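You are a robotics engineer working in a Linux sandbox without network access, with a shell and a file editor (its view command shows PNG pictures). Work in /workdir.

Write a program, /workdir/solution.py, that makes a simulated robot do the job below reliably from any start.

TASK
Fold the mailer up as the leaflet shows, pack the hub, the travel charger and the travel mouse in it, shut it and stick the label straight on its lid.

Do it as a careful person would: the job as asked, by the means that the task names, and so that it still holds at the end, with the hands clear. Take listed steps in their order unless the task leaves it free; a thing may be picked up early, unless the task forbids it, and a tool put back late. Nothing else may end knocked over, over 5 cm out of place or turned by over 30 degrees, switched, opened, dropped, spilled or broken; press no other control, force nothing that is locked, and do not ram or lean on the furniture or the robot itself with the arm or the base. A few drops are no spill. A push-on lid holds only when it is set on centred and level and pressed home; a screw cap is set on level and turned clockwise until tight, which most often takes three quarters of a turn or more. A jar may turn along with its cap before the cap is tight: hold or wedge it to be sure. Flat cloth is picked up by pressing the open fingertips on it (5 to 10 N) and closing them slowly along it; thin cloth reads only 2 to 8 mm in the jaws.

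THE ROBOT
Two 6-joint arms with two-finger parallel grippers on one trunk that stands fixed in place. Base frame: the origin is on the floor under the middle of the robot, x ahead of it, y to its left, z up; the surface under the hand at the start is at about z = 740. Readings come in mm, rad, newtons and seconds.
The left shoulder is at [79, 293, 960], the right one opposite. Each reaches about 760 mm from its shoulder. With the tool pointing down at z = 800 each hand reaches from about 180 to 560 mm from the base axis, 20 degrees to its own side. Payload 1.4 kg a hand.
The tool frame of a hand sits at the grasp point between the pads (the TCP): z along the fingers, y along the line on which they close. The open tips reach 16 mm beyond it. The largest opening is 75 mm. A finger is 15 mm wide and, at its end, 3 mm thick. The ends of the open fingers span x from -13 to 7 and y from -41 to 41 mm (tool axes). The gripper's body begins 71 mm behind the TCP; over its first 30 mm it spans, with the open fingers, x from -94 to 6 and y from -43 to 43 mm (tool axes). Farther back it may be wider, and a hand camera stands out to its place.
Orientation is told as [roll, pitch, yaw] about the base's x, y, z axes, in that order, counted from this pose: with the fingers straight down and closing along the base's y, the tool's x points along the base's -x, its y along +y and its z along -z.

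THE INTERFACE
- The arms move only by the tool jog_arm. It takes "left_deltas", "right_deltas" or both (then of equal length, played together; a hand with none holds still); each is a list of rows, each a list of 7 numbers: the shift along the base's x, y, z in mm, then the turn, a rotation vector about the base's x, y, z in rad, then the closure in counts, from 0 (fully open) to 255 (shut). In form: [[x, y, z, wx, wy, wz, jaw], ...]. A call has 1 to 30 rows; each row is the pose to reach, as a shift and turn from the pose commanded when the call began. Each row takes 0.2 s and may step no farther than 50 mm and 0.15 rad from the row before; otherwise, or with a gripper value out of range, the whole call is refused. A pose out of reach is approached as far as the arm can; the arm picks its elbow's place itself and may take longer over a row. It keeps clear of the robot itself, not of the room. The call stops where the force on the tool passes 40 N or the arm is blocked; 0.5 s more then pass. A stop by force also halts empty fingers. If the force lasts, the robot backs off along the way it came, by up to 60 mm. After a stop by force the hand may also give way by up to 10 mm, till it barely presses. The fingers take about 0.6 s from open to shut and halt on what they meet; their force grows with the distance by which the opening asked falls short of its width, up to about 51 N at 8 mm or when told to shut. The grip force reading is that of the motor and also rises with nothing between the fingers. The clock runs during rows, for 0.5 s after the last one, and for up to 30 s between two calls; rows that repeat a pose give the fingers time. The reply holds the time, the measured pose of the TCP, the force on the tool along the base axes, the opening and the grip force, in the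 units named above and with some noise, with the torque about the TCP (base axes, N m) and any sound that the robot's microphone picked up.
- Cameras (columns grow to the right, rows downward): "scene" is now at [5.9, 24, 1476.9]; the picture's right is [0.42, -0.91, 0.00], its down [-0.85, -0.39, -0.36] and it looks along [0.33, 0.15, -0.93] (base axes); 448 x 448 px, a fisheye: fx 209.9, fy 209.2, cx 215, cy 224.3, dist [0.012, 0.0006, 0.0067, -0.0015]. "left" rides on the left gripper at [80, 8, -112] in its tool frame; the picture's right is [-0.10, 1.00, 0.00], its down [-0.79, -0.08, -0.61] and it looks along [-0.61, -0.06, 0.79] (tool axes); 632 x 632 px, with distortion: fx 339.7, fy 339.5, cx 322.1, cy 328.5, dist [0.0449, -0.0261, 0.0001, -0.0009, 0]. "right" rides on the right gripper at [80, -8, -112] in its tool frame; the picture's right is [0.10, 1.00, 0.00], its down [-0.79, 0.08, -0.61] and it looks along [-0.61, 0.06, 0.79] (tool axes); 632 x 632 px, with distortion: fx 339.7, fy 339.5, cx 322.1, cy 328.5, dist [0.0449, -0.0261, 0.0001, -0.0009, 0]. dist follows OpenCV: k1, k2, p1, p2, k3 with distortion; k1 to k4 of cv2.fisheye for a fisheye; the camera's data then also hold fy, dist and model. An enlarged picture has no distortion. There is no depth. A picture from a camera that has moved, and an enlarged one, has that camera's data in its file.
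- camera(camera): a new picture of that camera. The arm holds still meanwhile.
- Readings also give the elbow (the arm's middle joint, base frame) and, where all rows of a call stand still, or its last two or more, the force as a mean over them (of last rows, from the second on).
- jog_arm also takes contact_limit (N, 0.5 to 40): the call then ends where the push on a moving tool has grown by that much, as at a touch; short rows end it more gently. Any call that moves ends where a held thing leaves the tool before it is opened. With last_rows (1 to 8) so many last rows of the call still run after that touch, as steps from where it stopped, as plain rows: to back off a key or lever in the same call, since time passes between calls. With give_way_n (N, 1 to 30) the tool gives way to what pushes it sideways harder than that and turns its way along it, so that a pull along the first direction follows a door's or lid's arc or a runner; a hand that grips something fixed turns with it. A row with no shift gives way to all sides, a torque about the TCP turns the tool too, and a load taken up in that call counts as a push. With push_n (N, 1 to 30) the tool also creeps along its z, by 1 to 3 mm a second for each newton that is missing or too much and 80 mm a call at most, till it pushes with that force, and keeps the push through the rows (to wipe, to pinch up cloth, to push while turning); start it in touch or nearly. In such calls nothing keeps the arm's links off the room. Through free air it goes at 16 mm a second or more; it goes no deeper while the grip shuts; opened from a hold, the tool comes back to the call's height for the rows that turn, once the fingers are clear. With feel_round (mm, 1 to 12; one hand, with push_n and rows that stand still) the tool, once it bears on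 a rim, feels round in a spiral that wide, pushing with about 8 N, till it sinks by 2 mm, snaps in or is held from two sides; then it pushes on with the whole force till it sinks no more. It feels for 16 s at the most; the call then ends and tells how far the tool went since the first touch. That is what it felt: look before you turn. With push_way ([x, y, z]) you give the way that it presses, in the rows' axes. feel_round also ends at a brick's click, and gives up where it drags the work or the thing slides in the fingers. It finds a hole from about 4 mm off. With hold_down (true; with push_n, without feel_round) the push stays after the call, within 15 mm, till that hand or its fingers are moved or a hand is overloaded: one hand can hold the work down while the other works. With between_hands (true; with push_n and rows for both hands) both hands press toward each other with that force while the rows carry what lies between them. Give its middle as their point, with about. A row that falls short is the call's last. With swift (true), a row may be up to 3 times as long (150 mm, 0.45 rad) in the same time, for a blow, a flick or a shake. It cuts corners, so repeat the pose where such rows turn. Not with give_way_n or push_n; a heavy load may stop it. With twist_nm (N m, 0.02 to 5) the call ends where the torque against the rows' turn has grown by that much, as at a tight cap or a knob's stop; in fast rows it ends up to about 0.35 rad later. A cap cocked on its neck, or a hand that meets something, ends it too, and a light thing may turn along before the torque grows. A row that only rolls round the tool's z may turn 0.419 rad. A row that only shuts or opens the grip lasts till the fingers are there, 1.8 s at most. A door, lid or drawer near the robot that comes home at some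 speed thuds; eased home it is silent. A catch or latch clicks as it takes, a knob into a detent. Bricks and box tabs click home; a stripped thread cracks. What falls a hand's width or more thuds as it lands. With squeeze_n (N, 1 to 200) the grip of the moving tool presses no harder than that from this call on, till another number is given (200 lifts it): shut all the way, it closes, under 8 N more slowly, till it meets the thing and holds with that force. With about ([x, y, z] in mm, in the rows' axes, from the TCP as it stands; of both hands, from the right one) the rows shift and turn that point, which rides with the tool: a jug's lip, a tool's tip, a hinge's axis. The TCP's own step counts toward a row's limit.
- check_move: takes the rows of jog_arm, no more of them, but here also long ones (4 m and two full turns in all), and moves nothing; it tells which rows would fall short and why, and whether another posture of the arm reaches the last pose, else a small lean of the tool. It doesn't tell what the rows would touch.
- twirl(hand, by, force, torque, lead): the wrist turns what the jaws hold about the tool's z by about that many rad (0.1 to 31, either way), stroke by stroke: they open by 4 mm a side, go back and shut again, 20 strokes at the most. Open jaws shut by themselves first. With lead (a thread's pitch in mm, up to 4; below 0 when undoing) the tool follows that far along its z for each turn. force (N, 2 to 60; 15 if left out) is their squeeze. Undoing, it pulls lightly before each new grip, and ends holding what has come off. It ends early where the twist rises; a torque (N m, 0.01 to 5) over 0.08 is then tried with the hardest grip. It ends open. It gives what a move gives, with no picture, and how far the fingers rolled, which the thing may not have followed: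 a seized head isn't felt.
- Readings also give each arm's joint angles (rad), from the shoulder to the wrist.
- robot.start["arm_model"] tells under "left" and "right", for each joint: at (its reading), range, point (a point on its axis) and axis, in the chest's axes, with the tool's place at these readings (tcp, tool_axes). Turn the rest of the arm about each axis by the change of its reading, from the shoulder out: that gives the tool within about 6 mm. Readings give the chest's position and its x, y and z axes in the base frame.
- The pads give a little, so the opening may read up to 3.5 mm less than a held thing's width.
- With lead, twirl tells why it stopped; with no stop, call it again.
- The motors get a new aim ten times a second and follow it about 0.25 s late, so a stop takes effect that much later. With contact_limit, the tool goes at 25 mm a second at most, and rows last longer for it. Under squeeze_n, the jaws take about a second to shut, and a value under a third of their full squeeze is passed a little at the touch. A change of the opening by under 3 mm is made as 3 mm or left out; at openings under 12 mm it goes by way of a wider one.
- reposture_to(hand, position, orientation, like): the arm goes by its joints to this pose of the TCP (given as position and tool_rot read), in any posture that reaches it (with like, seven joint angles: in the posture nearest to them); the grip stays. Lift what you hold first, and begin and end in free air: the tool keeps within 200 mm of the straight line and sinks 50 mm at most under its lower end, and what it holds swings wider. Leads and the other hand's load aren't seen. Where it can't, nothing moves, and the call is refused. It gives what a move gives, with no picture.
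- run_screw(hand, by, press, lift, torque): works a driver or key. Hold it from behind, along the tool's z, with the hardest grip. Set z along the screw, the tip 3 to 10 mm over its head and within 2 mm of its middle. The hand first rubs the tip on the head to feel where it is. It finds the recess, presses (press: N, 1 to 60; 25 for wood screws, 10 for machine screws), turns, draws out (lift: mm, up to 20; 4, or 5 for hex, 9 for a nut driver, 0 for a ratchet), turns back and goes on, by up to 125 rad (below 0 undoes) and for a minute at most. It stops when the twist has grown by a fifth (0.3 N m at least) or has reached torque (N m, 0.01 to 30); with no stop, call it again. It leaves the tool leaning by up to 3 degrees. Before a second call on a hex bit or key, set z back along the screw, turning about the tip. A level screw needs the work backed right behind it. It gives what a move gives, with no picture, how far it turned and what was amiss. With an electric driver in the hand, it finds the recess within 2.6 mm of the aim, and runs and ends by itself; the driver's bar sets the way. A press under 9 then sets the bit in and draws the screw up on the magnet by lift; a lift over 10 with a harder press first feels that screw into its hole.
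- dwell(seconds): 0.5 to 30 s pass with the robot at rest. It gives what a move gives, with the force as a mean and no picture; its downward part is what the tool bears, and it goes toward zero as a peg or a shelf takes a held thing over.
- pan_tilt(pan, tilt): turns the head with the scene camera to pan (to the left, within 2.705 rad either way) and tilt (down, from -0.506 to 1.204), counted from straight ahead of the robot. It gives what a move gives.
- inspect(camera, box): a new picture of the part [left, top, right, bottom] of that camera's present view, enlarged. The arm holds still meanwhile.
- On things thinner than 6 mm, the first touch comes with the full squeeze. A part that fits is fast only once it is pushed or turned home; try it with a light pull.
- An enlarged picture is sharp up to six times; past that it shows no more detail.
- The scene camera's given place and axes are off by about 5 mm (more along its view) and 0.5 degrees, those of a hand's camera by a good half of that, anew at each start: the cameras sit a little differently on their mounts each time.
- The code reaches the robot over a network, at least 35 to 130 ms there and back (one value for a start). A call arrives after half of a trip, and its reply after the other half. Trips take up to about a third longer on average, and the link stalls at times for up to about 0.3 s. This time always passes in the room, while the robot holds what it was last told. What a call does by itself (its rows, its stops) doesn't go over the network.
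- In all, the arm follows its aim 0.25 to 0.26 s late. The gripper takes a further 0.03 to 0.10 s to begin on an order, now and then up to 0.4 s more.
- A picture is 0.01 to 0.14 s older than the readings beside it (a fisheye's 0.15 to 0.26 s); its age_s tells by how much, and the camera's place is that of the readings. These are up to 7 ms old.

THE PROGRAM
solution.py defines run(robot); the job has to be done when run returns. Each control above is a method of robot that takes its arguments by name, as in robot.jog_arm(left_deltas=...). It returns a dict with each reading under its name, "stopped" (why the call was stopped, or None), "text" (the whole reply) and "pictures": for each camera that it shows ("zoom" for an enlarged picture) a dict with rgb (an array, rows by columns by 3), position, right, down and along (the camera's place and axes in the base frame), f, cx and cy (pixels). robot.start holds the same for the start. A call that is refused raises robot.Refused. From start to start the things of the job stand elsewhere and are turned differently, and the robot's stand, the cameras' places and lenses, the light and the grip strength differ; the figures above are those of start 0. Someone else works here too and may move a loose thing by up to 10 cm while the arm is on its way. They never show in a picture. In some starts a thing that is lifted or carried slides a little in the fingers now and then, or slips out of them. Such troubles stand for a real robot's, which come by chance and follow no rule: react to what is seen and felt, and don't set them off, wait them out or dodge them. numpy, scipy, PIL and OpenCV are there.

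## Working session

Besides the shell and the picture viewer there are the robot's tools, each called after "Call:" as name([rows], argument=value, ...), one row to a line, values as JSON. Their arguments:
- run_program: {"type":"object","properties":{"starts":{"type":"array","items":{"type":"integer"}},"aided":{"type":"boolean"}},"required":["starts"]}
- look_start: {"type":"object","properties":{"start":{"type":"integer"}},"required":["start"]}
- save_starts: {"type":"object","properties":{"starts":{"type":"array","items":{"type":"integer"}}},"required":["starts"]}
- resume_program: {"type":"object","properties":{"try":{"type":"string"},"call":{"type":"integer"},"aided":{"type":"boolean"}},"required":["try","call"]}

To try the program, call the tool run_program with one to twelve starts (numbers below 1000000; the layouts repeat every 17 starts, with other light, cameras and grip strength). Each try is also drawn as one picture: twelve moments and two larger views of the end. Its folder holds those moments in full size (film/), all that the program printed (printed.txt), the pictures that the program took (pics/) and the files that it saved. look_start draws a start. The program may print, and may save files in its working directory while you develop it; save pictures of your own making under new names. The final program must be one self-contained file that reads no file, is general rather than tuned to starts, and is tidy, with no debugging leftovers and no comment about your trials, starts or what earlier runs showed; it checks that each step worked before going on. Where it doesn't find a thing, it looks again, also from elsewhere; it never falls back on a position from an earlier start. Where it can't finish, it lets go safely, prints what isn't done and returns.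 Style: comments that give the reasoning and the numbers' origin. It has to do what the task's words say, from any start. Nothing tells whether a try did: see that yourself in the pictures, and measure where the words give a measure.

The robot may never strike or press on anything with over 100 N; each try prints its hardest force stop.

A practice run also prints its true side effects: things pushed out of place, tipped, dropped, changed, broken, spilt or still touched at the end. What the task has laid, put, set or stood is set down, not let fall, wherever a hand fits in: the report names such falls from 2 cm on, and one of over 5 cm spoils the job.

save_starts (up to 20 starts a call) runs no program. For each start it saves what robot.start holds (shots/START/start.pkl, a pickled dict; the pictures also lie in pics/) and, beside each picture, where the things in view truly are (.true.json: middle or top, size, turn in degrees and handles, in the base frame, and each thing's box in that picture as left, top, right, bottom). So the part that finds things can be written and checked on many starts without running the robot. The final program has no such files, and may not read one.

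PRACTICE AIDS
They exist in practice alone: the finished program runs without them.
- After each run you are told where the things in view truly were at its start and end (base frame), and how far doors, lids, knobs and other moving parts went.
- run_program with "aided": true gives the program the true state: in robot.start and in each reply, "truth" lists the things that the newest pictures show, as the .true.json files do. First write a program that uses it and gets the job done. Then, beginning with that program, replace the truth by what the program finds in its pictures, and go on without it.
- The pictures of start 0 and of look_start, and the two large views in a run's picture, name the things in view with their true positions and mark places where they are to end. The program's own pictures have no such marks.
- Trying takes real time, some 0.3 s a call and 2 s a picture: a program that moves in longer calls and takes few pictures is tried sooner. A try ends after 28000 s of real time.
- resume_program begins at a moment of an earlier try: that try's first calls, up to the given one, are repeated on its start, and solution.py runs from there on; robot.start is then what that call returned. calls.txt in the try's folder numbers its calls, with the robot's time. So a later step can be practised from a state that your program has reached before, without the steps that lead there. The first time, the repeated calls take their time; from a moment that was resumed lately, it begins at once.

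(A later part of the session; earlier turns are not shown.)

```bash
cd /workdir && cat src/f_fold.py src/i_job.py
```

```text
def folded(panel, point, folds, flat="floor"):
    """Where the folds put a point of the flat blank while one panel stays on the table."""
    frames = panel_frames(np.eye(4), folds)
    return carry(invert(frames[flat]) @ frames[panel], point)


def hook(edge, way, tilt, depth, lean, opening):
    """The step that puts the outer fingertip a depth past the edge of a panel which stands at a tilt."""
    slant = min(lean, 90 - tilt)        # the pad bears on the edge, or the tip on the face
    return edge - depth * (way * sin(slant) + UP * cos(slant)), lean, opening


def across(way, tilt, force):
    """A force square to a tilted panel, folding it further."""
    return force * (UP * cos(tilt) - way * sin(tilt))


def rolled(side):
    """The folds of a finished side wall."""
    return {("outer", side): 90, ("rim", side): 80, ("inner", side): 100, ("front ear", side): 90, ("back ear", side): 90}


def under_tuck(side, back, lid, inboard=20.0):
    """The step that has a hand's shut fingers under the tuck flap, from its side."""
    below = np.interp(back + lid, [0, 60, 90, 110], [25, 17, 8, 3])
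    return (folded("tuck", [242, side * (87.3 - inboard), -below], {"back": back, "lid": lid}),
            mirrored(side, np.interp(back, [50, 110], [-10, 60]), np.interp(back, [80, 140], [50, 30]),
                     np.interp(back, [20, 70], [68, 90])))


class Folder(Packer):
    def fingers(self, way, axes, steps):
        """Poses for steps (place, lean against the way, opening) of the fingertip that is outermost along a way."""
        pad = np.array([0, np.sign(axes[:, 1] @ way) / 2, 0])
        return [self.spot(place, about(np.cross(UP, way), lean) @ axes, opening * pad) for place, lean, opening in steps]

    def lead(self, arm, way, axes, steps, speed=70.0, push=(0, 0, 0), **options):
        return self.move(arm, self.fingers(way, axes, steps), speed, np.asarray(push, float) @ self.box[:3, :3].T, [step[2] for step in steps], **options)

    def stroke(self, arm, steps, speed=100.0, push=(0, 0, 0)):
        """Lead the shut fingers' ends through steps (place, axes)."""
        return self.move(arm, [self.spot(*step) for step in steps], speed, np.asarray(push, float) @ self.box[:3, :3].T, 0)

    def reach_under(self, arm):
        place, axes = under_tuck(arm.side, 14, 0, -22)
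        self.stroke(arm, [((0, arm.side * 150, 150), mirrored(arm.side, 20, 30, 70)), (place + [-10, arm.side * 25, 80], axes),
                          (place, axes), under_tuck(arm.side, 14, 0)], 170)

    def prise(self, side):
        """Tip the blank over the table's edge, put a finger under its raised end, and bend the back crease with that."""
        arm, holder = self.arms[side], self.arms[-side]
        # The robot's plate allows no x under 175. A tilt of one in four is enough; at one in two the blank slides.
        x = max(self.edge - 30, 175)
        lever = pose([x, self.place[1] - side * 60, TABLE_Z + CARD - (self.edge - x) / 4], mirrored(-side, 85, 38, 145))
        self.stand_by(holder, arm)
        self.hop({holder: (pose([12, 0, 25]) @ lever, 0)}, 60)
        self.move(holder, [pose(12 * UP) @ lever, lever], 30, [(0, 0, 0), -1.5 * UP])
        trace(self, "tipped", holder)
        self.reach_under(arm)
        trace(self, "under", arm)
        self.move(holder, [pose([4, 0, 15]) @ lever, pose([30, 0, 45]) @ lever], 50)
        self.hold(holder, (15, -side * 40), mirrored(-side, 90, 30, 95), 14, 50)
        self.stroke(arm, [under_tuck(side, 30, 3), under_tuck(side, 44, 8)], 120)
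        self.rest(3)
        trace(self, "prised", arm)
        self.stroke(arm, [under_tuck(side, 28, 2), under_tuck(side, 12, 0), under_tuck(side, 12, 0, -40)], 120)
        self.unhold(holder)

    def crease_front(self, arm):
        holder, out, axes = self.arms[-arm.side], PANELS["front"][2], mirrored(arm.side, 90)

        def at(reach, back, front, depth=0.0):
            return folded("front", [-FLOOR_X - reach, arm.side * 40, depth], {"back": back, "front": front}, "back")
        down = hand(0, 22, 0)[:, 2]
        self.stand_by(holder, arm)
        self.hold(holder, (95, holder.side * 30), mirrored(holder.side, 60, 45, 110), height=50)
        self.lead(arm, out, axes, [(at(WALL + 8, 0, 0) + 70 * UP, 10, 70), (at(WALL + 7, 0, 0) + 5 * UP, 22, 70)], 120)
        trace(self, "under", arm)
        self.lead(arm, out, axes, [(at(WALL - max(0, 6 - back / 7), back, 0) + depth * down, 22, opening) for back, depth, opening in
                                 [(6, 12, 60), (20, 15, 50), (35, 16, 40), (50, 20, 30), (66, 22, 20)]], 90)
        self.lead(arm, out, axes, [(at(35, 66, 0, CARD / 2), 24, 0)] * 3)
        trace(self, "gripped", arm)
        self.expect(self.has_card(arm), "the front wall isn't in the jaws")
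        self.lead(arm, out, axes, [(at(35, back, tilt - back, CARD / 2), 90 - tilt, 0) for back, tilt in
                                 [(50, 72), (33, 82), (16, 95), (0, 110)]], 70, np.outer([1, 2, 3, 4], -UP))
        self.lead(arm, out, axes, [(at(reach, 0, front), lean, opening) for reach, front, lean, opening in
                                 [(36, 110, -20, 10), (40, 112, -18, 24), (44, 122, -12, 24), (44, 132, -10, 24), (44, 142, -10, 24)]], 40,
                  [(3, 0, -3), (5, 0, -2.5), (5, 0, -3), (4.5, 0, -4), (4.5, 0, -8)])
        for front, push in [(144, (7, 0, -12)), (147, (9, 0, -18)), (149, (9, 0, -24))]:
            self.lead(arm, out, axes, [(at(44, 0, front), -10, 24)], 40, push)
            trace(self, "over", arm)
        self.rest(9)
        self.lead(arm, out, axes, [(at(42, 5, 110), 5, 40), (at(35, 10, 60), 18, 75), (at(12, 0, 0) + 4 * UP, 20, 75)])
        trace(self, "free", arm)

    def raise_lid(self, arm):
        holder, out, axes, y = self.arms[-arm.side], PANELS["front"][2], mirrored(arm.side, 90), arm.side * 40
        angles = (10, 25, 40, 55, 68)
        self.lead(arm, out, axes, [hook(folded("floor", [-FLOOR_X, y, 0], {"back": back}, "back"), out, back, 14, 20, 75)
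                                 for back in angles], 100, [across(out, back, 1.5) for back in angles])
        self.rest(4)
        trace(self, "cranked", arm)

        def wall(back, front, depth=CARD / 2):
            return folded("front", [-FLOOR_X - 35, y, depth], {"back": back, "front": front}, "back")
        self.lead(arm, out, axes, [hook(folded("floor", [-FLOOR_X, y, 0], {"back": 30}, "back"), out, 30, 10, 15, 75),
                                 (wall(30, 75, -25), -12, 60)], 100)
        self.lead(arm, out, axes, [(wall(30, 74), -14, 0)] * 3)
        trace(self, "gripped", arm)
        self.expect(self.has_card(arm), "the front wall isn't in the jaws")
        self.move(holder, [holder.tip, pose(25 * UP) @ holder.tip, self.spot([60, holder.side * 190, 90], mirrored(holder.side, 60, 25, 90))], 150)
        self.lead(arm, out, axes, [(wall(15, 80), -5, 0), (wall(0, 85), 5, 0)], 70, [(0, 0, 0), -3 * UP])
        self.hold(holder, (10, holder.side * 195), mirrored(holder.side, 60, 38, 90), height=30)
        self.lead(arm, out, axes, [(wall(0, 85, -15), 5, 30), (wall(0, 85, -15) + 60 * UP, 5, 30)], 120)
        trace(self, "lid up", arm)

    def crease_back(self, arm):
        def steps(*angles):
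            return [under_tuck(arm.side, *pair) for pair in angles]
        self.reach_under(arm)
        self.stroke(arm, steps((30, 3), (45, 8), (60, 12), (75, 15), (90, 16)), 150)
        self.stroke(arm, steps((107, 17), (124, 18), (139, 18)), 130, across(PANELS["back"][2], 140, 1.2))
        self.rest(8)
        trace(self, "back over", arm)
        self.stroke(arm, steps((120, 14), (100, 9), (80, 3), (68, 0), (68, 0, -50)), 170)

    def back_grip(self, side, angle):
        return self.spot(folded("back", [FLOOR_X + 41, side * 78, CARD / 2], {"back": angle}),
                         about([0, 1, 0], 90 - angle) @ mirrored(side, -90, 46, 90))

    def raise_walls(self, side):
        """Steps 1 and 2 of the leaflet, with the hand of one side at work and the other holding."""
        arm, holder = self.arms[side], self.arms[-side]
        self.crease_front(arm)
        self.raise_lid(arm)
        self.crease_back(arm)
        self.unhold(holder)
        self.stand_by(arm, holder)
        self.folds = {"front": 85, "back": 82, "lid": 6}
        self.survey("lid")

    def has_card(self, arm):
        return 1.2 < arm.gap < 4.5

    def take_along(self, arm, grip, goal):
        """Slide the mailer to a place by the wall that a hand grips, and press it on the table there."""
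        for last in (False, False, True):
            self.move(arm, [grip], 80, -10 * UP)
            self.survey("lid")
            held, way = invert(self.box) @ grip, shift(self.place, goal)
            if last or np.all(abs(way) < [6, 6, 3]):
                return
            self.move(arm, [on_table(*(self.place + share * way)) @ held for share in np.linspace(0, 1, 5)], 80)
            self.place, grip = self.place + way, arm.aim

    def grip_back(self, arm, goal):
        """Take the back wall from the hand's own end, bring the mailer to a place and press it on the table."""
        target = self.back_grip(arm.side, 81)
        near = pose(5 * self.box[:3, 0]) @ target
        beside = pose(arm.side * 100 * self.box[:3, 1] + 20 * UP) @ near
        self.move(arm, [pose(40 * UP) @ beside, beside, near], 170, opening=66)
        self.settle(arm)
        self.move(arm, [target] * 4, 80, opening=[36, 0, 0, 0])
        self.expect(self.has_card(arm), "the back wall isn't in the jaws")
        self.take_along(arm, self.back_grip(arm.side, 87), goal)
        trace(self, "back gripped", arm)

    def fold_ear(self, arm, wall):
        side, sign = arm.side, PANELS[wall][2][0]
        ear, axes = (wall + " ear", side), mirrored(side, -70, 33, 60)

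        def step(angle, reach=40.0):
            return folded(ear, [sign * (FLOOR_X + 20), side * (EAR_Y + reach), -4], {wall: 86, ear: angle}), axes
        first = step(-35, 45)[0]
        outside = first + [0, side * 35, 0]
        self.stroke(arm, [(outside + 70 * UP, axes), (outside + 5 * UP, axes), (first, axes)], 170)
        angles = np.array([0, 30, 60, 90, 115, 142])
        self.stroke(arm, [step(angle) for angle in angles], 70, 1.8 * np.c_[-sign * cos(angles), -side * sin(angles), 0 * angles])
        self.rest(6)
        trace(self, "ear over", arm)
        self.stroke(arm, [step(100), step(55), (step(55)[0] + [0, side * 30, 70], axes)], 150)

    def right_front(self, arm):
        """Folding an ear leaves the front wall leaning out: push it upright again."""
        side, axes = arm.side, mirrored(arm.side, 0, 25, 60)
        steps = [((-85, side * 70, 100), axes), ((-85, side * 70, 45), axes), ((-56, side * 70, 45), axes)]
        self.stroke(arm, steps, 150, [(0, 0, 0), (0, 0, 0), (2.5, 0, 0)])
        self.rest(3)
        trace(self, "righted", arm)
        self.stroke(arm, steps[1::-1], 100)

    def let_go(self, arm, opening=30, away=(0, 0, 55)):
        here = arm.tip
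        self.move(arm, [here, here, here, pose(self.box[:3, :3] @ away) @ here], 120, opening=[arm.opening, opening, opening, opening])
        self.move(arm, [self.beside(arm)], 200)

    def side_steps(self, side, angles):
        steps, out = [], PANELS["outer", side][2]
        for outer in angles:
            give = min(outer / 3, 10)
            folds = {("outer", side): outer, ("rim", side): give, ("inner", side): give}
            steps.append((hook(folded(("inner", side), [-12, side * 222.2, 0], folds), out, outer + 2 * give, 18, 30, 0)[0] + 2 * out, -44, 0))
        return steps

    def raise_side(self, arm, lifted):
        side, holder = arm.side, self.arms[-arm.side]
        out, held, axes = PANELS["outer", side][2], holder.aim, hand(0, 20)
        self.lead(arm, -out, axes, [((-12, side * 246, 100), -44, 0), ((-12, side * 246, 20), -44, 0)], 170)
        self.move(holder, [pose(lifted[:3, 3], about(self.box[:3, 0], side * 5) @ lifted[:3, :3])], 60)
        trace(self, "lifted")
        self.lead(arm, -out, axes, [((-12, side * 240, 5), -44, 0), ((-12, side * 212, 6), -44, 0)] + self.side_steps(side, [20]), 80)
        self.move(holder, [held, held], 60, [(0, 0, 0), -10 * UP])
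        self.lead(arm, -out, axes, self.side_steps(side, [35, 50, 65, 80]), 100)
        trace(self, "raised")

    def roll_side(self, arm):
        side, axes = arm.side, hand(0, 25)
        out = PANELS["outer", side][2]

        def face(tilt):
            folds = {("outer", side): 90, ("rim", side): tilt / 2 - 45, ("inner", side): tilt / 2 - 45}
            return folded(("inner", side), [-8, side * 207, -1], folds)
        steps = [(120, 44, 40), (140, 43, 60), (160, 40, 60), (185, 30, 56), (210, 14, 48), (228, 0, 40), (238, -12, 38)]
        self.lead(arm, -out, axes, [(face(tilt), -lean, opening) for tilt, lean, opening in steps], 80,
                  [across(out, tilt, 2.5) * [1, tilt < 180, 1] for tilt, _, _ in steps])
        trace(self, "roll", arm)

    def latch_side(self, arm):
        side, axes = arm.side, hand(0, 25)
        out = PANELS["outer", side][2]

        def pinch(y, z, lean, tight):
            return (-8, side * y, z), lean, (104.6 - y) * cos(lean) + (58 - z) * sin(lean) - tight
        heard = self.lead(arm, -out, axes, [pinch(75, 25, 24, 0)], 70)
        heard += self.lead(arm, -out, axes, [pinch(85, 31, 22, 1)] + [pinch(95, 34, 18, 2)] * 2, 25)
        trace(self, "squeezed", arm)
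        heard += self.lead(arm, -out, axes, [pinch(95, 28, 33, 2)] * 2, 40, -6 * UP)
        trace(self, "down", arm)
        heard += self.lead(arm, -out, axes, [pinch(82, 29, 30, -6)] * 2 + [((-8, side * 78, 45), 0, 45), ((-8, side * 82, 58), -45, 48)], 100)
        heard += self.lead(arm, -out, axes, [((-8, side * 85, 51), -45, 48)], 30, -7 * UP)
        trace(self, "pressed", arm)
        self.lead(arm, -out, axes, [((-8, side * 95, 85), -40, 48)], 120)
        return heard.count("click")

    def front_grip(self, side):
        return self.spot([-FLOOR_X, side * 60, 43], mirrored(side, 90, 52, 90))

    def grip_front(self, arm, goal):
        """Take the front wall near the hand's own end, bring the mailer to a place and press it on the table."""
        target = self.front_grip(arm.side)
        self.hop({arm: (pose(35 * UP) @ target, 36)}, 90)
        self.move(arm, [target] * 4, 80, opening=[36, 0, 0, 0])
        self.expect(self.has_card(arm), "the front wall isn't in the jaws")
        self.take_along(arm, target, goal)
        trace(self, "front gripped", arm)

    def first_side(self, side, goal):
        arm, holder = self.arms[side], self.arms[-side]
        self.grip_back(holder, goal)
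        self.fold_ear(arm, "front")
        self.fold_ear(arm, "back")
        self.right_front(arm)
        self.raise_side(arm, pose(18 * UP - side * 9 * self.box[:3, 1]) @ self.back_grip(-side, 72))
        self.roll_side(arm)
        self.expect(self.latch_side(arm) >= 2, "the side wall's tabs didn't click")
        self.let_go(arm, 45)
        self.let_go(holder, 60, (5, -side * 100, 40))
        self.folds = {**self.folds, "front": 88, "back": 87, **rolled(side)}
        self.survey("lid")

    def second_side(self, side, goal):
        arm, holder = self.arms[side], self.arms[-side]
        self.grip_front(holder, goal)
        self.fold_ear(arm, "front")
        self.fold_ear(arm, "back")
        self.raise_side(arm, pose(14 * UP) @ holder.aim)
        self.roll_side(arm)
        self.let_go(holder)
        self.expect(self.latch_side(arm) >= 2, "the side wall's tabs didn't click")
        self.let_go(arm, 45)
        self.folds = {**self.folds, "front": 90, "back": 89, **rolled(side)}
        self.survey("lid")


# ---------------------------------------------------------------- the job

WALLS_SHAPE = np.array(rectangle(-65, 75, -223, 223), float)    # what the mailer covers with two walls up
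BOX_SHAPE = np.array(rectangle(-60, 85, -140, 140), float)


class Job(Labeller):
    def plan(self):
        """Choose a place for each step, and the hands that work in it. Returns the cells that this needs free."""
        def walls(side, first):
            return lambda job: (job.raise_walls(side), job.grip_back(job.arms[-first], job.place))
        brink = np.array([(self.edge + FLOOR_X - OVERHANG, y, 0) for y in range(-150, 131, 10)])
        ways = {side: self.station(lambda job: job.prise(side), OUTLINE, self.place, brink) for side in (RIGHT, LEFT)}
        self.prise_side = min(ways, key=lambda way: ways[way][0])
        choices = [ways[self.prise_side]]
        ways = {(side, first): self.station(walls(side, first), OUTLINE, choices[0][1]) for side in (RIGHT, LEFT) for first in SIDES}
        self.wall_side, self.first = min(ways, key=lambda way: ways[way][0])
        choices.append(ways[self.wall_side, self.first])
        # Each step ends with the grip by which the mailer is taken to the next one's place.
        for shape, step in [
                (WALLS_SHAPE, lambda job: (job.first_side(self.first, job.place), job.grip_front(job.arms[self.first], job.place))),
                (BOX_SHAPE, lambda job: (job.second_side(-self.first, job.place), job.grip_front(job.arms[RIGHT], job.place))),
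                (BOX_SHAPE, lambda job: (job.fold_flaps(job.place), job.shut()))]:
            choices.append(self.station(step, shape, choices[-1][1]))
        costs, self.stations, points = zip(*choices)
        trace(self, "note", self.wall_side, self.first, *zip(np.round(costs), self.stations))
        self.expect(max(costs) < np.inf, "there is no room to fold the mailer")
        points, needed = np.concatenate(points), np.zeros_like(patch(OUTLINE))
        needed[cells(points[points[:, 2] < TABLE_Z + GOODS_HEIGHT + 15])] = 1
        way = [self.place, *self.route(self.place, self.stations[0]), *self.stations[1:]]
        for i, (start, goal) in enumerate(zip(way, way[1:])):
            for place in np.linspace(start, start + shift(start, goal), 8):
                needed |= patch(placed(place, OUTLINE if i < len(way) - 4 else WALLS_SHAPE))
        return cv2.dilate(needed, disc(16))

    def make_room(self):
        needed = self.plan()
        for name in GOODS[::-1]:
            self.set_aside(name, needed)
        self.park(*self.arms.values())
        self.find_blank()

    def open_blank(self):
        """Give the back crease a first bend, so that pressing on one half of the blank lifts the other."""
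        self.slide(self.stations[0], [6, 12, 3])
        self.prise(self.prise_side)
        self.park(*self.arms.values())
        self.folds = {"floor": 4, "back": 14}
        self.survey("floor", "back")

    def look_round(self):
        self.gauge()
        trace(self, "gauged")
        self.measure_edge()
        self.chart()

    def stand_walls(self):
        self.slide(self.stations[1], [8, 10, 3])
        self.raise_walls(self.wall_side)

    def bring_to_rest(self):
        if np.any(abs(shift(self.place, self.stations[4])) > [12, 20, 5]):
            self.grip_front(self.arms[RIGHT], self.stations[4])
            self.let_go(self.arms[RIGHT])

    def stick_label(self):
        for grip in LABEL_GRIPS:
            if self.rehearse(lambda job: (job.peel(grip), job.lay(grip), job.stick()), self.place)[0] < 90:
                break
        else:
            raise Stuck("the label is out of reach")
        trace(self, "note", grip)
        self.peel(grip)
        self.lay(grip)
        self.stick()
        self.survey("lid")
        self.label_on_lid()

    def steps(self):
        return [
            ("finding the things", self.look_round),
            ("making room", self.make_room),
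            ("opening the blank", self.open_blank),
            ("the front and back walls", self.stand_walls),
            ("the first side wall", lambda: self.first_side(self.first, self.stations[2])),
            ("the second side wall", lambda: self.second_side(-self.first, self.stations[3])),
            ("moving the box", self.bring_to_rest),
            *((f"packing the {name}", lambda name=name: self.pack(name)) for name in GOODS),
            ("the lid's flaps", lambda: self.fold_flaps(self.stations[4])),
            ("shutting the lid", self.shut),
            ("the label", self.stick_label)]
```

```bash
cd /workdir && cat src/e_pack.py src/g_shut.py src/h_label.py && cat dev/harness.py
```

```text
# ---------------------------------------------------------------- the goods

# For each thing: the hand that packs it, that hand's lean along it and roll about it, its heading in the
# box, and the places where it passes the rim, lands and stays. Lean and roll keep the hand off the upright
# lid. All three end toward the back, as the tuck flap needs 3 mm inside the front wall.
Berth = namedtuple("Berth", "side lean roll heading entry landing place")
BERTHS = {
    "hub": Berth(LEFT, 22, 18, -90, (12, -26), (32, -42), (33, -42)),
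    "travel charger": Berth(RIGHT, 20, 0, 0, (-14, -40), (-27, -43), (-18, -43)),
    "travel mouse": Berth(LEFT, 32, 0, 0, (0, 42), (0, 46), (2, 46))}
GRIP_HEIGHT = 3.0                   # of the fingers' lowest corner over what a thing lies on


def grasp(name, place, lean, skew=0.0, roll=0.0):
    """The pose of a hand that holds a thing across its width, leant along it and rolled about it."""
    height = GRIP_HEIGHT + 6 * sin(lean) + (LOOKS[name][1] + 16) / 2 * abs(sin(roll))
    return on_table(*place) @ pose([0, 0, height], about(UP, skew) @ about([1, 0, 0], roll) @ hand(0, lean))


def above(target):
    """From here the hand's camera sees a thing between the open fingers."""
    return pose(25 * UP) @ target @ pose([0, 0, -45])


class Packer(Mover):
    def choose_grasp(self, name, place, packing):
        """(cost, arm, the thing's place with the heading that the hand takes, lean, skew, roll)."""
        heights, best = self.heights_but(name), (np.inf,)
        if packing:
            ways = [(0, BERTHS[name].side, BERTHS[name].lean, 0, 0)]
        else:
            # Far things can only be taken askew or rolled; they then turn as the jaws shut.
            skews = (0, 20, -20, 35, -35) if name == "hub" else (0, 15, -15)
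            ways = sorted((abs(lean - 20) / 5 + abs(skew) / 2 + abs(roll) + 60 * (side != BERTHS[name].side), side, lean, skew, roll)
                          for side in SIDES for lean in (0, 20, 40) for skew in skews for roll in (0, 10, -10))
        for cost, side, *way in ways:
            for flip in (0, 180) if cost < best[0] else ():
                arm, turned = self.arms[side], place + [0, 0, flip]
                target = grasp(name, turned, *way)
                total = cost + 25 * (hindrance(arm, target, LOOKS[name][1] + 20, heights) + hindrance(arm, above(target), 75, heights))
                if total < best[0]:
                    best = (total, arm, turned, *way)
        return best

    def sight(self, arm, name):
        """Look at a thing with the hand's camera. Returns how far it is from where it was thought to be."""
        picture, place = self.look_from(arm), self.things[name]
        around = footprint(name, place, 22 + LOOKS[name][2] * 0.8)
        around = np.c_[np.concatenate(np.linspace(around, np.roll(around, 1, 0), 8)), np.full(32, TABLE_Z)]
        seen = picture.sample(colours(picture), around)
        seen = seen[seen[:, 0] > np.nanpercentile(seen[:, 0], 80) - 0.4]        # without the dark fingers
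        ground = np.r_[np.median(seen[:, 0]), np.percentile(seen[:, 1:], 30, axis=0)]
        score, found = find_thing(picture, ground, LOOKS[name], place[:2] + np.mgrid[-12:13:4, -12:13:4].reshape(2, -1).T, 1.6)
        trace(self, "sight", picture, name, score, None if found is None else found - place)
        if score < LIKELY:
            return np.inf
        self.things[name] = found
        return np.linalg.norm(found[:2] - place[:2])

    def holds(self, arm, name):
        return -8 < arm.gap - LOOKS[name][1] < 8

    def pick(self, name, packing):
        """Take a thing up. Returns the hand and its lean, or None if that didn't work."""
        cost, *choice = self.choose_grasp(name, self.things[name], packing)
        if cost == np.inf:
            raise Stuck(f"the {name} is out of reach")
        arm, place, lean, skew, roll = choice
        target = grasp(name, place, lean, skew, roll)
        self.rise(arm)
        self.play({arm: arm.swing(arm.solve(pose(35 * UP) @ above(target), arm.posture(above(target)))[0], FULL_OPENING)})
        self.move(arm, [above(target)] * 2)
        self.settle(arm)
        if self.sight(arm, name) > 20:
            return None
        place = np.r_[self.things[name][:2], place[2] + wrap(self.things[name][2] - place[2], 180)]
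        target = grasp(name, place, lean, skew, roll)
        self.move(arm, [pose(30 * UP) @ target, target], 70, opening=min(FULL_OPENING, LOOKS[name][1] + 18 + abs(skew) / 2))
        self.move(arm, [target] * 6, opening=0, squeeze_n=25)
        trace(self, "gripped", arm)
        if self.holds(arm, name):
            self.move(arm, [pose(12 * UP) @ target, pose(25 * UP) @ target @ pose([0, 0, -25])], 70)
        if self.holds(arm, name):
            return arm, lean
        self.release(arm, FULL_OPENING, above(target))
        return None

    def lower(self, arm, target):
        """Go down the last bit to a pose. Returns False where the thing, slid in the fingers, lands early."""
        for height in (7, 0):
            self.move(arm, [pose(height * UP) @ target], 40)
            if arm.tip[2, 3] - arm.aim[2, 3] > 6:
                self.move(arm, [arm.tip], 40)
                return False
        return True

    def release(self, arm, opening, *away):
        self.move(arm, [arm.aim] * 3, opening=min(opening, FULL_OPENING), squeeze_n=200)
        self.move(arm, away, 100)

    def set_aside(self, name, needed):
        """Put a thing down outside the cells needed, turned so that it can be taken for packing."""
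        for _ in range(4):
            place = self.things[name]
            if not np.any(needed & patch(footprint(name, place))) and self.choose_grasp(name, place, True)[0] < 30:
                return
            held = self.pick(name, False)
            if held:
                arm, lean = held
                self.things[name] = self.free_spot(name, arm, lean, needed)
                target = grasp(name, self.things[name], lean)
                self.bring(arm, target)
                self.move(arm, [pose(14 * UP) @ target], 70)
                self.lower(arm, target)
                self.release(arm, LOOKS[name][1] + 16, pose(30 * UP) @ target)
            self.seek(name)
            if held and np.linalg.norm(self.things[name][:2] - target[:2, 3]) < 15 and arm.side == BERTHS[name].side:
                return

    def bring(self, arm, target):
        """Carry a thing to above a pose, no higher than what stands on the way asks for."""
        low = [arm.tip_at(step[0])[:3, 3] for step in arm.swing(arm.posture(pose(45 * UP) @ target))]
        height = max(45, 5 + cv2.dilate(self.heights, disc(50))[cells(low[2:-2] or low)].max())
        self.rise(arm, height=height + GRIP_HEIGHT)
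        self.play({arm: arm.swing(arm.solve(pose(height * UP) @ target, arm.posture(pose(45 * UP) @ target))[0])})

    def free_spot(self, name, arm, lean, needed):
        packer, heights = self.arms[BERTHS[name].side], self.heights_but(name)
        spots = self.spots[0][::5]
        out = spots - packer.points[0, :2]
        places = np.concatenate([np.c_[spots, bearing(out.T) + turned] for turned in (0, 40, -40)])
        corners = placed(places, edge_points(footprint(name, (0, 0, 0)), 20)[0])
        room = np.min([distances(needed)[cells(corners)] - 12, distances(heights)[cells(corners)] - 30,
                       corners[..., 0] - self.edge - 25], axis=(0, 2))
        cost = np.linalg.norm(places[:, :2] - self.things[name][:2], axis=1) + 20 * np.maximum(0, -room)
        reach = np.linalg.norm(places[:, :2] - arm.points[0, :2], axis=1)
        for place in places[np.argsort(cost + 1000 * (reach > 530))]:
            target = grasp(name, place, lean)
            if self.choose_grasp(name, place, True)[0] == 0 and not any(
                    hindrance(arm, at, FULL_OPENING, heights) for at in (target, pose(45 * UP) @ target)):
                return place
        raise Stuck(f"there is no room to put the {name} aside")

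    def filled(self):
        """The area of what isn't card in the box, as far as the head sees over the front wall."""
        self.park(*self.arms.values())
        self.survey("lid")
        points = carry(self.box, grid(np.arange(-34, 51, 2), np.arange(-88, 89, 2), 19)).reshape(-1, 3)
        picture = self.look(points)
        return 4 * np.sum(picture.sample(brownness(picture, self.ground, self.edge, []), points) <= 0)

    def pack(self, name):
        berth, before = BERTHS[name], self.filled()

        def at(x, y, z):
            tilted = pose([x, y, CARD + z + LOOKS[name][1] / 2 * sin(berth.roll)],
                          about(UP, berth.heading) @ about([1, 0, 0], berth.roll))
            return self.box @ tilted @ invert(on_table(0, 0, 0)) @ grasp(name, (0, 0, 0), berth.lean)
        for _ in range(5):
            self.set_aside(name, patch(placed(self.place, rectangle(-110, 110, -170, 170))))
            if self.pick(name, True):
                arm, over = self.arms[berth.side], (-20, berth.entry[1], 70)
                self.bring(arm, at(0, arm.side * 230, -CARD))
                self.survey("lid")
                self.move(arm, [at(0, arm.side * 200, 70), at(-20, arm.side * 150, 70), at(*over), at(*berth.entry, 62)], 120)
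                self.settle(arm)
                trace(self, "over", arm)
                if self.holds(arm, name):
                    self.move(arm, [at(*berth.entry, 40), at(*berth.landing, 26), at(*berth.landing, 14)], 40)
                    if self.lower(arm, at(*berth.landing, 0)):
                        self.move(arm, [at(*berth.place, 0)], 30)
                    trace(self, "down", arm)
                    self.release(arm, arm.gap + 9, at(*berth.place, 26), at(*berth.entry, 60), pose(20 * UP) @ at(*over))
                self.stand_by(arm)
            # The least that shows of a thing is the charger's 2000 square mm.
            if self.filled() > before + 900:
                del self.things[name]
                return
            self.seek(name)
        raise Stuck(f"the {name} doesn't get into the box")


def on_lid(panel, point, lid=0.0, fold=0.0):
    """Where a point of the lid, or of a flap folded on it, is when the tray stands."""
    return folded(panel, point, {panel: fold, "back": 90, "lid": lid})


def square_to(tilt, force):
    """A force on the outer face of a panel that leans forward from upright by a tilt."""
    return -force * np.array([cos(tilt), 0, sin(tilt)])


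class Shutter(Folder):
    def crease_tuck(self, arm, lid=5.0):
        side = arm.side

        def grip(tilt, lid, short=0.0):
            return self.spot(on_lid("tuck", [243 + short, side * 58, CARD / 2], lid, tilt - lid),
                             about([0, 1, 0], -tilt) @ mirrored(side, 90, 14, 90))
        self.move(arm, [grip(lid, lid, 55), grip(lid, lid)], 170, opening=60)
        self.move(arm, [grip(lid, lid)] * 4, 80, opening=[30, 0, 0, 0])
        trace(self, "gripped", arm)
        self.move(arm, [grip(*angles) for angles in [(30, 0), (55, -8), (72, -20), (82, -35)]], 130)
        self.rest(5)
        trace(self, "tuck", arm)
        self.move(arm, [grip(66, -18), grip(60, -5), grip(60, -5), grip(60, -5), grip(60, -5, 45)], 170, opening=[0, 0, 30, 30, 30])
        trace(self, "free")

    def fold_wing(self, arm, lid=5.0):
        side = arm.side

        def grip(angle, reach=22.0, opening=0.0, short=0.0):
            turned, tilt = -10 if opening else 90 - angle, lid - angle / 14
            return self.spot(on_lid(("wing", side), [178, side * (WING_Y + reach), CARD / 2], tilt, angle),
                             about([0, 1, 0], -tilt) @ mirrored(side, turned, 49, turned), (0, side * opening / 2, short))
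        self.move(arm, [grip(0, short=60), grip(0)], 170, opening=60)
        self.settle(arm)
        self.move(arm, [grip(0)] * 4, 80, opening=[30, 0, 0, 0])
        trace(self, "gripped", arm)
        self.move(arm, [grip(angle) for angle in (25, 50, 75, 100)], 170)
        trace(self, "turned", arm)
        angles = np.array([100, 115, 130, 145])
        self.move(arm, [grip(angle, 36, 26) for angle in angles], 50, 2.8 * np.c_[-cos(angles), -side * sin(angles), 0 * angles] @ self.box[:3, :3].T, 26)
        self.rest(7)
        trace(self, "wing", arm)
        self.move(arm, [grip(110, 36, 26), grip(70, 36, 26), grip(70, 36, 26, 45)], 150)
        trace(self, "free")

    def tuck_in(self, lid=-10.0):
        arm, backer, out = self.arms[RIGHT], self.arms[LEFT], PANELS["front"][2]
        axes, behind = hand(90, 16, 90), mirrored(LEFT, 0, 58, 98)

        def astride(lid, tuck, above=0.0):
            return on_lid("tuck", [254.5, 0, 0], lid, tuck) + above * UP, max(lid - 40, 3) + above / 3, 43
        self.stroke(backer, [((85, 190, 90), behind), ((85, 20, 35), behind), ((66, -5, 25), behind)], 170)
        self.lead(arm, out, axes, [((20, -140, 220), 12, 43), astride(lid, 64, 28), astride(lid, 64, 12)], 170)
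        self.settle(arm, backer)
        trace(self, "above")
        for angles, back in [([(lid + 3, 80), (5, 88), (20, 88), (35, 88), (48, 92)], 0), ([(54, 102), (57, 113), (63, 113), (72, 108)], 2.5)]:
            self.move(backer, [backer.aim], push=-back * self.box[:3, 0])
            self.lead(arm, out, axes, [astride(*pair) for pair in angles], 60, [square_to(lid + tuck, (tuck - 64) / 9) + square_to(lid, 1.8) for lid, tuck in angles])
            trace(self, "led", arm, backer)
        for x, z, lean, push in [(-54, 64, 20, (1.5, 0, -6)), (-60, 64, 8, (0, 0, -7)), (-64, 63, -5, (0, 0, -12))]:
            self.lead(arm, out, axes, [((x, 0, z), lean, 43)], 50, push)
            trace(self, "rolled", arm, backer)
        self.rest(9)
        trace(self, "home", *self.arms.values())
        self.move(backer, [backer.tip, self.spot((85, 20, 35), behind), self.spot((85, 190, 90), behind)], 150)
        self.unhold(arm)
        trace(self, "free")

    def fold_flaps(self, goal):
        """Step 6 of the leaflet: the lid's wings and its tuck flap."""
        for side in SIDES:
            arm, holder = self.arms[side], self.arms[-side]
            self.grip_front(holder, goal)
            self.fold_wing(arm)
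            self.folds = {**self.folds, ("wing", side): 87}
            if side == RIGHT:
                self.crease_tuck(arm)
                self.folds = {**self.folds, "tuck": 64, "lid": -10}
            self.let_go(arm, 30, (0, side * 35, 5))
            self.let_go(holder)
            self.survey("lid", "tuck", ("wing", side))

    def shut(self):
        self.tuck_in()
        self.let_go(self.arms[RIGHT], 43)
        self.stand_by(self.arms[LEFT])
        self.folds = {**self.folds, "tuck": 90, "lid": 90}
        self.survey("lid", "tuck")


# ---------------------------------------------------------------- the label
# Its frame lies under its middle, with x from its free lip toward the feeder's back.

LIP = -15.0                         # from here forward the label stands out from the feeder
LABEL_Y = -21.0                     # the leaflet draws it this far right of the lid's middle
LID_Z = 57.5
# Ways to hold the lip: the corner (the fingers' slanting edges point away from the label), the turn of
# the hand within the plane of its pads, and the lean of that plane from upright. Plainest first.
LABEL_GRIPS = sorted(((corner, skew, lean) for corner in SIDES for skew in range(-30, 46, 15) for lean in (55, 50, 45)),
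                     key=lambda grip: 10 * (grip[0] != LEFT) + abs(grip[1]) + 4 * (55 - grip[2]))


def pinch(grip, x, y, z, roll=0.0, opening=0.0):
    """The pose, in the label's frame, of a hand whose lower fingertip is at a place; y counts toward its corner."""
    corner, skew, lean = grip
    return pose(np.array([x, corner * y, z]) + opening / 2 * np.array([cos(lean), 0, sin(lean)]),
                about([1, 0, 0], corner * roll) @ about([0, -1, 0], lean) @ hand(90 * corner, skew, 90))


class Labeller(Shutter):
    def peel(self, grip):
        """Lift the lip's corner with the lower finger, pinch it, and peel the label off from that corner."""
        arm, lean = self.arms[RIGHT], grip[2]

        def at(*step):
            return on_table(*self.things["label"]) @ pinch(grip, *step)
        self.travel({arm: (at(-70, 41, 125, 0, 26), FULL_OPENING)})
        self.move(arm, [at(-65, 41, 100, 0, 26)] * 2)
        self.expect(self.sight(arm, "label") < 20, "the label isn't where it was")
        self.move(arm, [at(-65, 41, 100, 0, 26), at(-62, 41, 66, 0, 26)], 100, opening=26)
        self.settle(arm)
        self.move(arm, [at(-38, 41, 66, 0, 26), at(-33, 41, 77, 0, 20), at(-28, 41, 83, 0, 6)], 40, opening=[26, 20, 6])
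        x, z = LIP - 15 * sin(lean), 75 + 15 * cos(lean)
        self.move(arm, [at(x, 41, z)] * 2, opening=0, squeeze_n=7)
        trace(self, "pinched", arm)
        self.move(arm, [at(x + ahead, y, z + up, roll) for up, ahead, y, roll in [
            (8, 2, 41, 5), (18, 5, 38, 10), (30, 8, 32, 14), (42, 10, 24, 17), (56, 12, 15, 20), (75, 12, 5, 20),
            (100, 10, 0, 10)]], 40)
        trace(self, "peeled", arm)

    def label_on_lid(self):
        """The label's place in the mailer's frame, and the share of it that is seen there."""
        picture = self.look(carry(self.box, grid([-90, 90], [-130, 130], LID_Z)).reshape(-1, 3))
        sheet = grid(np.arange(-44.5, 45), np.arange(-50, 51), LID_Z).reshape(-1, 3)

        def seen(image, x):
            points = np.c_[placed(x * [1, 1, 0.5] + [0, LABEL_Y, 0], sheet), sheet[:, 2]]
            return np.nan_to_num(picture.sample(image, carry(self.box, points)), nan=-1)
        # In blue the label is lighter than the table by 0.45 and than the card by 1. Its print is closed over.
        blue = cv2.morphologyEx(picture.logs()[..., 2], cv2.MORPH_CLOSE, np.ones((15, 15)))
        white = np.clip((blue - np.percentile(seen(blue, np.zeros(3)), 80) + 0.3) / 0.1, -1, 1).astype(np.float32)
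        x = climb(lambda x: seen(white, x).sum(), np.eye(3))
        trace(self, "label", picture, x * [1, 1, 0.5], np.mean(seen(white, x) > 0))
        return x * [1, 1, 0.5] + [0, LABEL_Y, 0], np.mean(seen(white, x) > 0)

    def lay(self, grip):
        """Set the hanging label's far edge on the lid, lower it like a flap, and shift it till it lies straight."""
        arm, lean, goal = self.arms[RIGHT], grip[2], np.array([0, LABEL_Y, 0])

        def at(slope, roll=0.0, above=0.0):
            return self.box @ pose(goal + (LID_Z + above) * UP) @ pinch(
                grip, 45.5 - 60.7 * cos(slope) - 15 * sin(lean), 41, 60.7 * sin(slope) + 15 * cos(lean), roll)
        self.move(arm, [at(49, -6, 50), at(49, -6, 15)], 120)
        self.settle(arm)
        self.move(arm, [at(45, -5), at(30, -2), at(7)], 30)
        self.straighten(arm, goal)
        trace(self, "laid", arm)

    def straighten(self, arm, goal):
        """Peeling turns the label in the jaws. It doesn't stick before it is pressed, so it can still be shifted."""
        for _ in range(5):
            place, seen = self.label_on_lid()
            self.expect(seen > 0.5, "the label isn't on the lid")
            if np.all(abs(place - goal) < [2.5, 4, 1.1]):
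                return
            fix = pose(goal) @ invert(pose(place * [1, 1, 0], about(UP, place[2])))
            self.move(arm, [self.box @ fix @ invert(self.box) @ arm.aim] * 2, 30)

    def stick(self):
        """Pin the label with the other hand, let go of it, and press it on all over."""
        arm, pinner, axes = self.arms[RIGHT], self.arms[LEFT], mirrored(LEFT, 70, 35, 105)
        self.stroke(pinner, [((30, 120, 130), axes), ((25, LABEL_Y, 90), axes), ((22, LABEL_Y, 68), axes)], 150)
        self.settle(pinner)
        self.stroke(pinner, [((22, LABEL_Y, LID_Z), axes)], 30, -3 * UP)
        self.move(arm, [arm.aim, arm.aim @ pose([0, 0, -30])], 40, opening=9, squeeze_n=200)
        trace(self, "out", arm, pinner)
        self.move(arm, [pose(10 * UP - 180 * self.box[:3, 1]) @ arm.aim, self.beside(arm)], 150)
        self.unhold(pinner)
        for x, ys in ((0, (0, -20, -41, 20, 41)), (30, range(41, -42, -20)), (-28, range(-41, 42, 20))):
            for y in ys:
                dab = [((x, LABEL_Y + y, LID_Z + z), axes) for z in (22 if x < 0 else 10, 0, 0, 10)]
                self.stroke(pinner, dab, 100, np.outer([0, 0, -5, 0], UP))
        self.let_go(pinner, 0, (0, 50, 30))
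        trace(self, "stuck")
"""dev only: loads src/*.py, adds checkpoints + logging"""
import glob,os,pickle,time,sys
for f in sorted(glob.glob('/workdir/src/*.py')): exec(compile(open(f).read(),f,'exec'))
np.set_printoptions(precision=1,suppress=True,linewidth=200)
SH={'front wall':'F','back wall':'B','lid':'lid','tuck flap':'tuck','left front ear':'LFe','right front ear':'RFe','left back ear':'LBe','right back ear':'RBe','left outer wall':'Lo','left wall top':'Lt','left inner wall':'Li','right outer wall':'Ro','right wall top':'Rt','right inner wall':'Ri','left lid wing':'Lw','right lid wing':'Rw'}
def log(*a):
    with open('log.txt','a') as f: print(*a,file=f)
class Counted:
    def __init__(s,r,n): s._r=r;s.n=n;s.Refused=r.Refused;s.start=r.start;s.truth=r.start.get('truth');s.t=r.start.get('t');s.calls=[]
    def __getattr__(s,k):
        def f(**kw):
            r=getattr(s._r,k)(**kw);s.n+=1;s.truth=r.get('truth',s.truth);s.t=r.get('t',s.t)
            for l in r['text'].split('\n'):
                if 'of reach' in l or 'so far' not in l and ('sound' in l or 'heard' in l or 'stop' in l or 'short' in l): log('   #',s.n,l)
            return r
        return f
def truth(job):
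    o=[]
    for t in job.robot.truth or []:
        n=t['name']
        if n=='mailer': o.insert(0,'box %d,%d,%d'%tuple(t['centre'])+f" h{wrap(t['yaw']+90):.0f}"+(f" TILT {t['tilt']}" if t['tilt'] else ''))
        elif 'now' in t and n[7:] in SH and abs(t['now'])>.9: o.append(f"{SH[n[7:]]}={t['now']:.0f}")
    if not any(x.startswith('B=') for x in o):
        for t in job.robot.truth or []:
            if t['name'].endswith('back ear') and job.place is not None:
                a=np.array(t['axis'])*(1 if 'left' in t['name'] else -1)@job.box[:3,:3];o.append(f'B~{np.degrees(np.arctan2(a[2],a[0])):.0f}');break
    if not any(x.startswith('F=') for x in o):
        for t in job.robot.truth or []:
            if t['name'].endswith('front ear') and job.place is not None:
                a=np.array(t['axis'])*(1 if 'left' in t['name'] else -1)@job.box[:3,:3];o.append(f'F~{np.degrees(np.arctan2(-a[2],a[0])):.0f}');break
    return ' '.join(o[:1]+sorted(o[1:]))
def state(job,tag,*arms):
    o=f'[{job.robot.n}] {tag}: '+truth(job)
    for a in arms:
        B=invert(job.box)
        o+=f' | {a.name[0]} off {(B@a.tip)[:3,3]-(B@a.aim)[:3,3]} F {a.force.round().astype(int)} g{a.gap}'
    log(o)
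def snap(job,tag,w=230,c=(20,0,20),hands=()):
    p=job.look(carry(job.box,np.array(c)+[[0,w,0],[0,-w,0]]));keep(job,p,tag);tr=list(job.robot.truth or [])
    for s in hands:
        keep(job,job.look_from(job.arms[s]),tag+'_'+job.arms[s].name[0]);tr+=[t for t in job.robot.truth or [] if t['name'] not in [x['name'] for x in tr]]
    job.robot.truth=tr
    state(job,tag);return p
def keep(job,p,tag):
    os.makedirs('snaps',exist_ok=True);n=f'snaps/{job.robot.n:04d}_{tag}'
    cv2.imwrite(n+'.png',p.rgb[...,::-1])
    pickle.dump(dict(data={k:v for k,v in p.data.items() if k!='rgb'},frame=p.frame,truth=job.robot.truth,place=job.place,folds=dict(getattr(job,'folds',{})),arms={s:dict(joints=a.joints,slack=a.slack,errors=a.errors,gap=a.gap,goal=a.goal) for s,a in job.arms.items()}),open(n+'.pkl','wb'))
def ck(job,tag):
    job.rest();r=job.robot;job.robot=None
    os.makedirs('/workdir/ck',exist_ok=True)
    key='%s_%s_%s'%(job.reply['t'],job.reply['left_position'],job.reply['right_position'])
    pickle.dump((job,r.n),open(f'/workdir/ck/{os.path.basename(os.getcwd())}_{r.n}_t{job.reply["t"]}.pkl','wb'));job.robot=r
    log('CHECKPOINT',tag,os.path.basename(os.getcwd()),r.n)
JOB=[]
def begin(robot,cls):
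    r=begin_(robot,cls);JOB[:]=[r[0]];return r
def begin_(robot,cls):
    if robot.start.get('t',1)==0: return cls(Counted(robot,0)),True
    st=os.path.basename(os.getcwd()).split('_')[1]
    c=sorted(glob.glob(f'/workdir/ck/*_{st}_*.pkl'),key=lambda f:(abs(float(f.split('_t')[-1][:-4])-robot.start['t']),-os.path.getmtime(f)))
    job,n=pickle.load(open(c[0],'rb'));job.__class__=cls;job.robot=Counted(robot,n);log('RESUMED',c[0],robot.start['t']);job.note(robot.start)
    return job,False

def tipzoom(job,a,tag,pt=(0,0,0),w=50):
    p=Picture(job.robot.start['pictures'][a.name]) if a.name in job.robot.start.get('pictures',{}) else Picture(pickle.load(open('/workdir/shots/0/start.pkl','rb'))['pictures'][a.name])
    u,v=p.pixels(pt,a.camera_seat())
    keep(job,Picture(job.robot.inspect(camera=a.name,box=[int(u-w),int(v-w),int(u+w),int(v+w)])['pictures']['zoom'],a.tip@a.camera_seat()),tag)

def ang(job,name):
    for t in job.robot.truth or []:
        if t['name']=='mailer '+name: return t['now']
    return float('nan')
def tplace(job):
    for t in job.robot.truth or []:
        if t['name']=='mailer': return np.array([*t['centre'][:2],wrap(t['yaw']+90)])+getattr(job,'off',np.array([4,-5.4,-.4]))

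def safe(f):
    def run(robot):
        try: f(robot)
        except Exception as e:
            import traceback
            log('EXC',repr(e),[(os.path.basename(x.filename)[:3],x.lineno) for x in traceback.extract_tb(e.__traceback__)][1:])
            if JOB: snap(JOB[0],'exc',hands=SIDES);state(JOB[0],'exc',*JOB[0].arms.values());log([(invert(JOB[0].box)@a.tip)[:3,3] for a in JOB[0].arms.values()])
    return run

def zoomat(job,a,tag,pt,w=50):
    """zoom of a hand camera at a point of the mailer's frame"""
    p=Picture(pickle.load(open('/workdir/shots/1/start.pkl','rb'))['pictures'][a.name],a.tip@a.camera_seat())
    u,v=np.clip(p.pixels(carry(job.box,pt)),w,632-w)
    keep(job,Picture(job.robot.inspect(camera=a.name,box=[int(u-w),int(v-w),int(u+w),int(v+w)])['pictures']['zoom'],p.frame),tag)
def fine(job,side='left'):
    a=[ang(job,side+n) for n in(' outer wall',' wall top',' inner wall')];c=np.cumsum(a)
    log('   fine',a,'tab y %.1f z %.1f'%(FLOOR_Y+[57,7,58]@cos(c),1.4+[57,7,58]@sin(c)))
def thing(job,name):
    for t in job.robot.truth or []:
        if t['name']==name: return np.array([*t['centre'][:2],t['yaw']])+getattr(job,'off',np.array([4,-5.4,-.4]))
def tlog(job,*names):
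    log('   ',*[f"{t['name']} {t['centre']} yaw {t['yaw']} tilt {t['tilt']} z{t['foot_top_z']};" for t in job.robot.truth or [] if t['name'] in names])

SNAP=set()
def fmt(a):
    if isinstance(a,(float,np.floating)): return f'{a:.2f}'
    if isinstance(a,(tuple,list)): return '('+','.join(map(fmt,a))+')'
    return str(a)
def pn(n): return n if isinstance(n,str) else ('L' if n[1]>0 else 'R')+n[0]
def mine(job,t):
    """a true place in the program's frame"""
    M=getattr(job,'M',np.eye(4));p=carry(M,t['centre'])
    return np.r_[p[:2],t['yaw']+bearing(M[:3,0])+(t['name']!='hub')*90]
def align(job):
    m=[t for t in job.robot.truth or [] if t['name']=='mailer']
    if m: job.M=job.box@invert(on_table(*m[0]['centre'][:2],m[0]['yaw']+90))
def err(job,name,place):
    for t in job.robot.truth or []:
        if t['name']==name and place is not None:
            e=place-mine(job,t);e[2]=wrap(e[2],180);return f'err{e}'
    return 'err?'
def trace(job,tag,*args):
    if "play" in job.__dict__: return
    arms=[a for a in args if isinstance(a,Arm)];pics=[a for a in args if isinstance(a,Picture)];rest=[a for a in args if not isinstance(a,(Arm,Picture))]
    for p in pics: keep(job,p,tag.replace(' ','_'))
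    n=job.robot.n
    if tag=='gauged': return align(job)
    if tag=='seek': return log(f'[{n}] seek',args[0],fmt(args[1]),err(job,args[0],args[1][1]))
    if tag=='sight': return log(f'[{n}] sight',*map(fmt,rest),err(job,rest[0],None if rest[2] is None else job.things[rest[0]]+rest[2]))
    if tag=='survey': return log(f'[{n}] survey',job.place,err(job,'mailer',job.place),fmt(rest[1]),*[f'{pn(k)}:{job.folds[k]:.0f}' for k in rest[0]],'|',truth(job))
    if tag=='label':
        T={t['name']:t for t in job.robot.truth or []};e=''
        if 'label' in T and 'mailer' in T: m,l=T['mailer'],T['label'];e=f"true {about(UP,-m['yaw']-90)@(np.array(l['centre'])-m['centre'])} {wrap(l['yaw']-m['yaw'])}"
        return log(f'[{n}] label',*map(fmt,rest),e)
    if tag in('lag','dragged','note'): return log(f'[{n}]',tag,*map(fmt,rest))
    if tag in SNAP or '*' in SNAP:
        tr=[]
        for nm,p in [('',job.look(carry(job.box,np.array([20,0,20])+[[0,260,0],[0,-260,0]])))]:
            keep(job,p,tag.replace(' ','_'));tr=list(job.robot.truth or [])
        for a in arms:
            keep(job,job.look_from(a),tag.replace(' ','_')+'_'+a.name[0]);tr+=[t for t in job.robot.truth or [] if t['name'] not in [x['name'] for x in tr]]
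        job.robot.truth=tr
    state(job,' '.join([tag]+list(map(fmt,rest))),*arms)
def go(robot,upto=99,snap=(),cls=None):
    SNAP.clear();SNAP.update(snap)
    j,fresh=begin(robot,cls or Job)
    for i,(n,f) in enumerate(j.steps()):
        if getattr(j,'stage',0)<=i<=upto:
            log(f'--- {i} {n} [{j.robot.n}] t={j.robot.t}');f();j.stage=i+1;ck(j,n)
    return j
```

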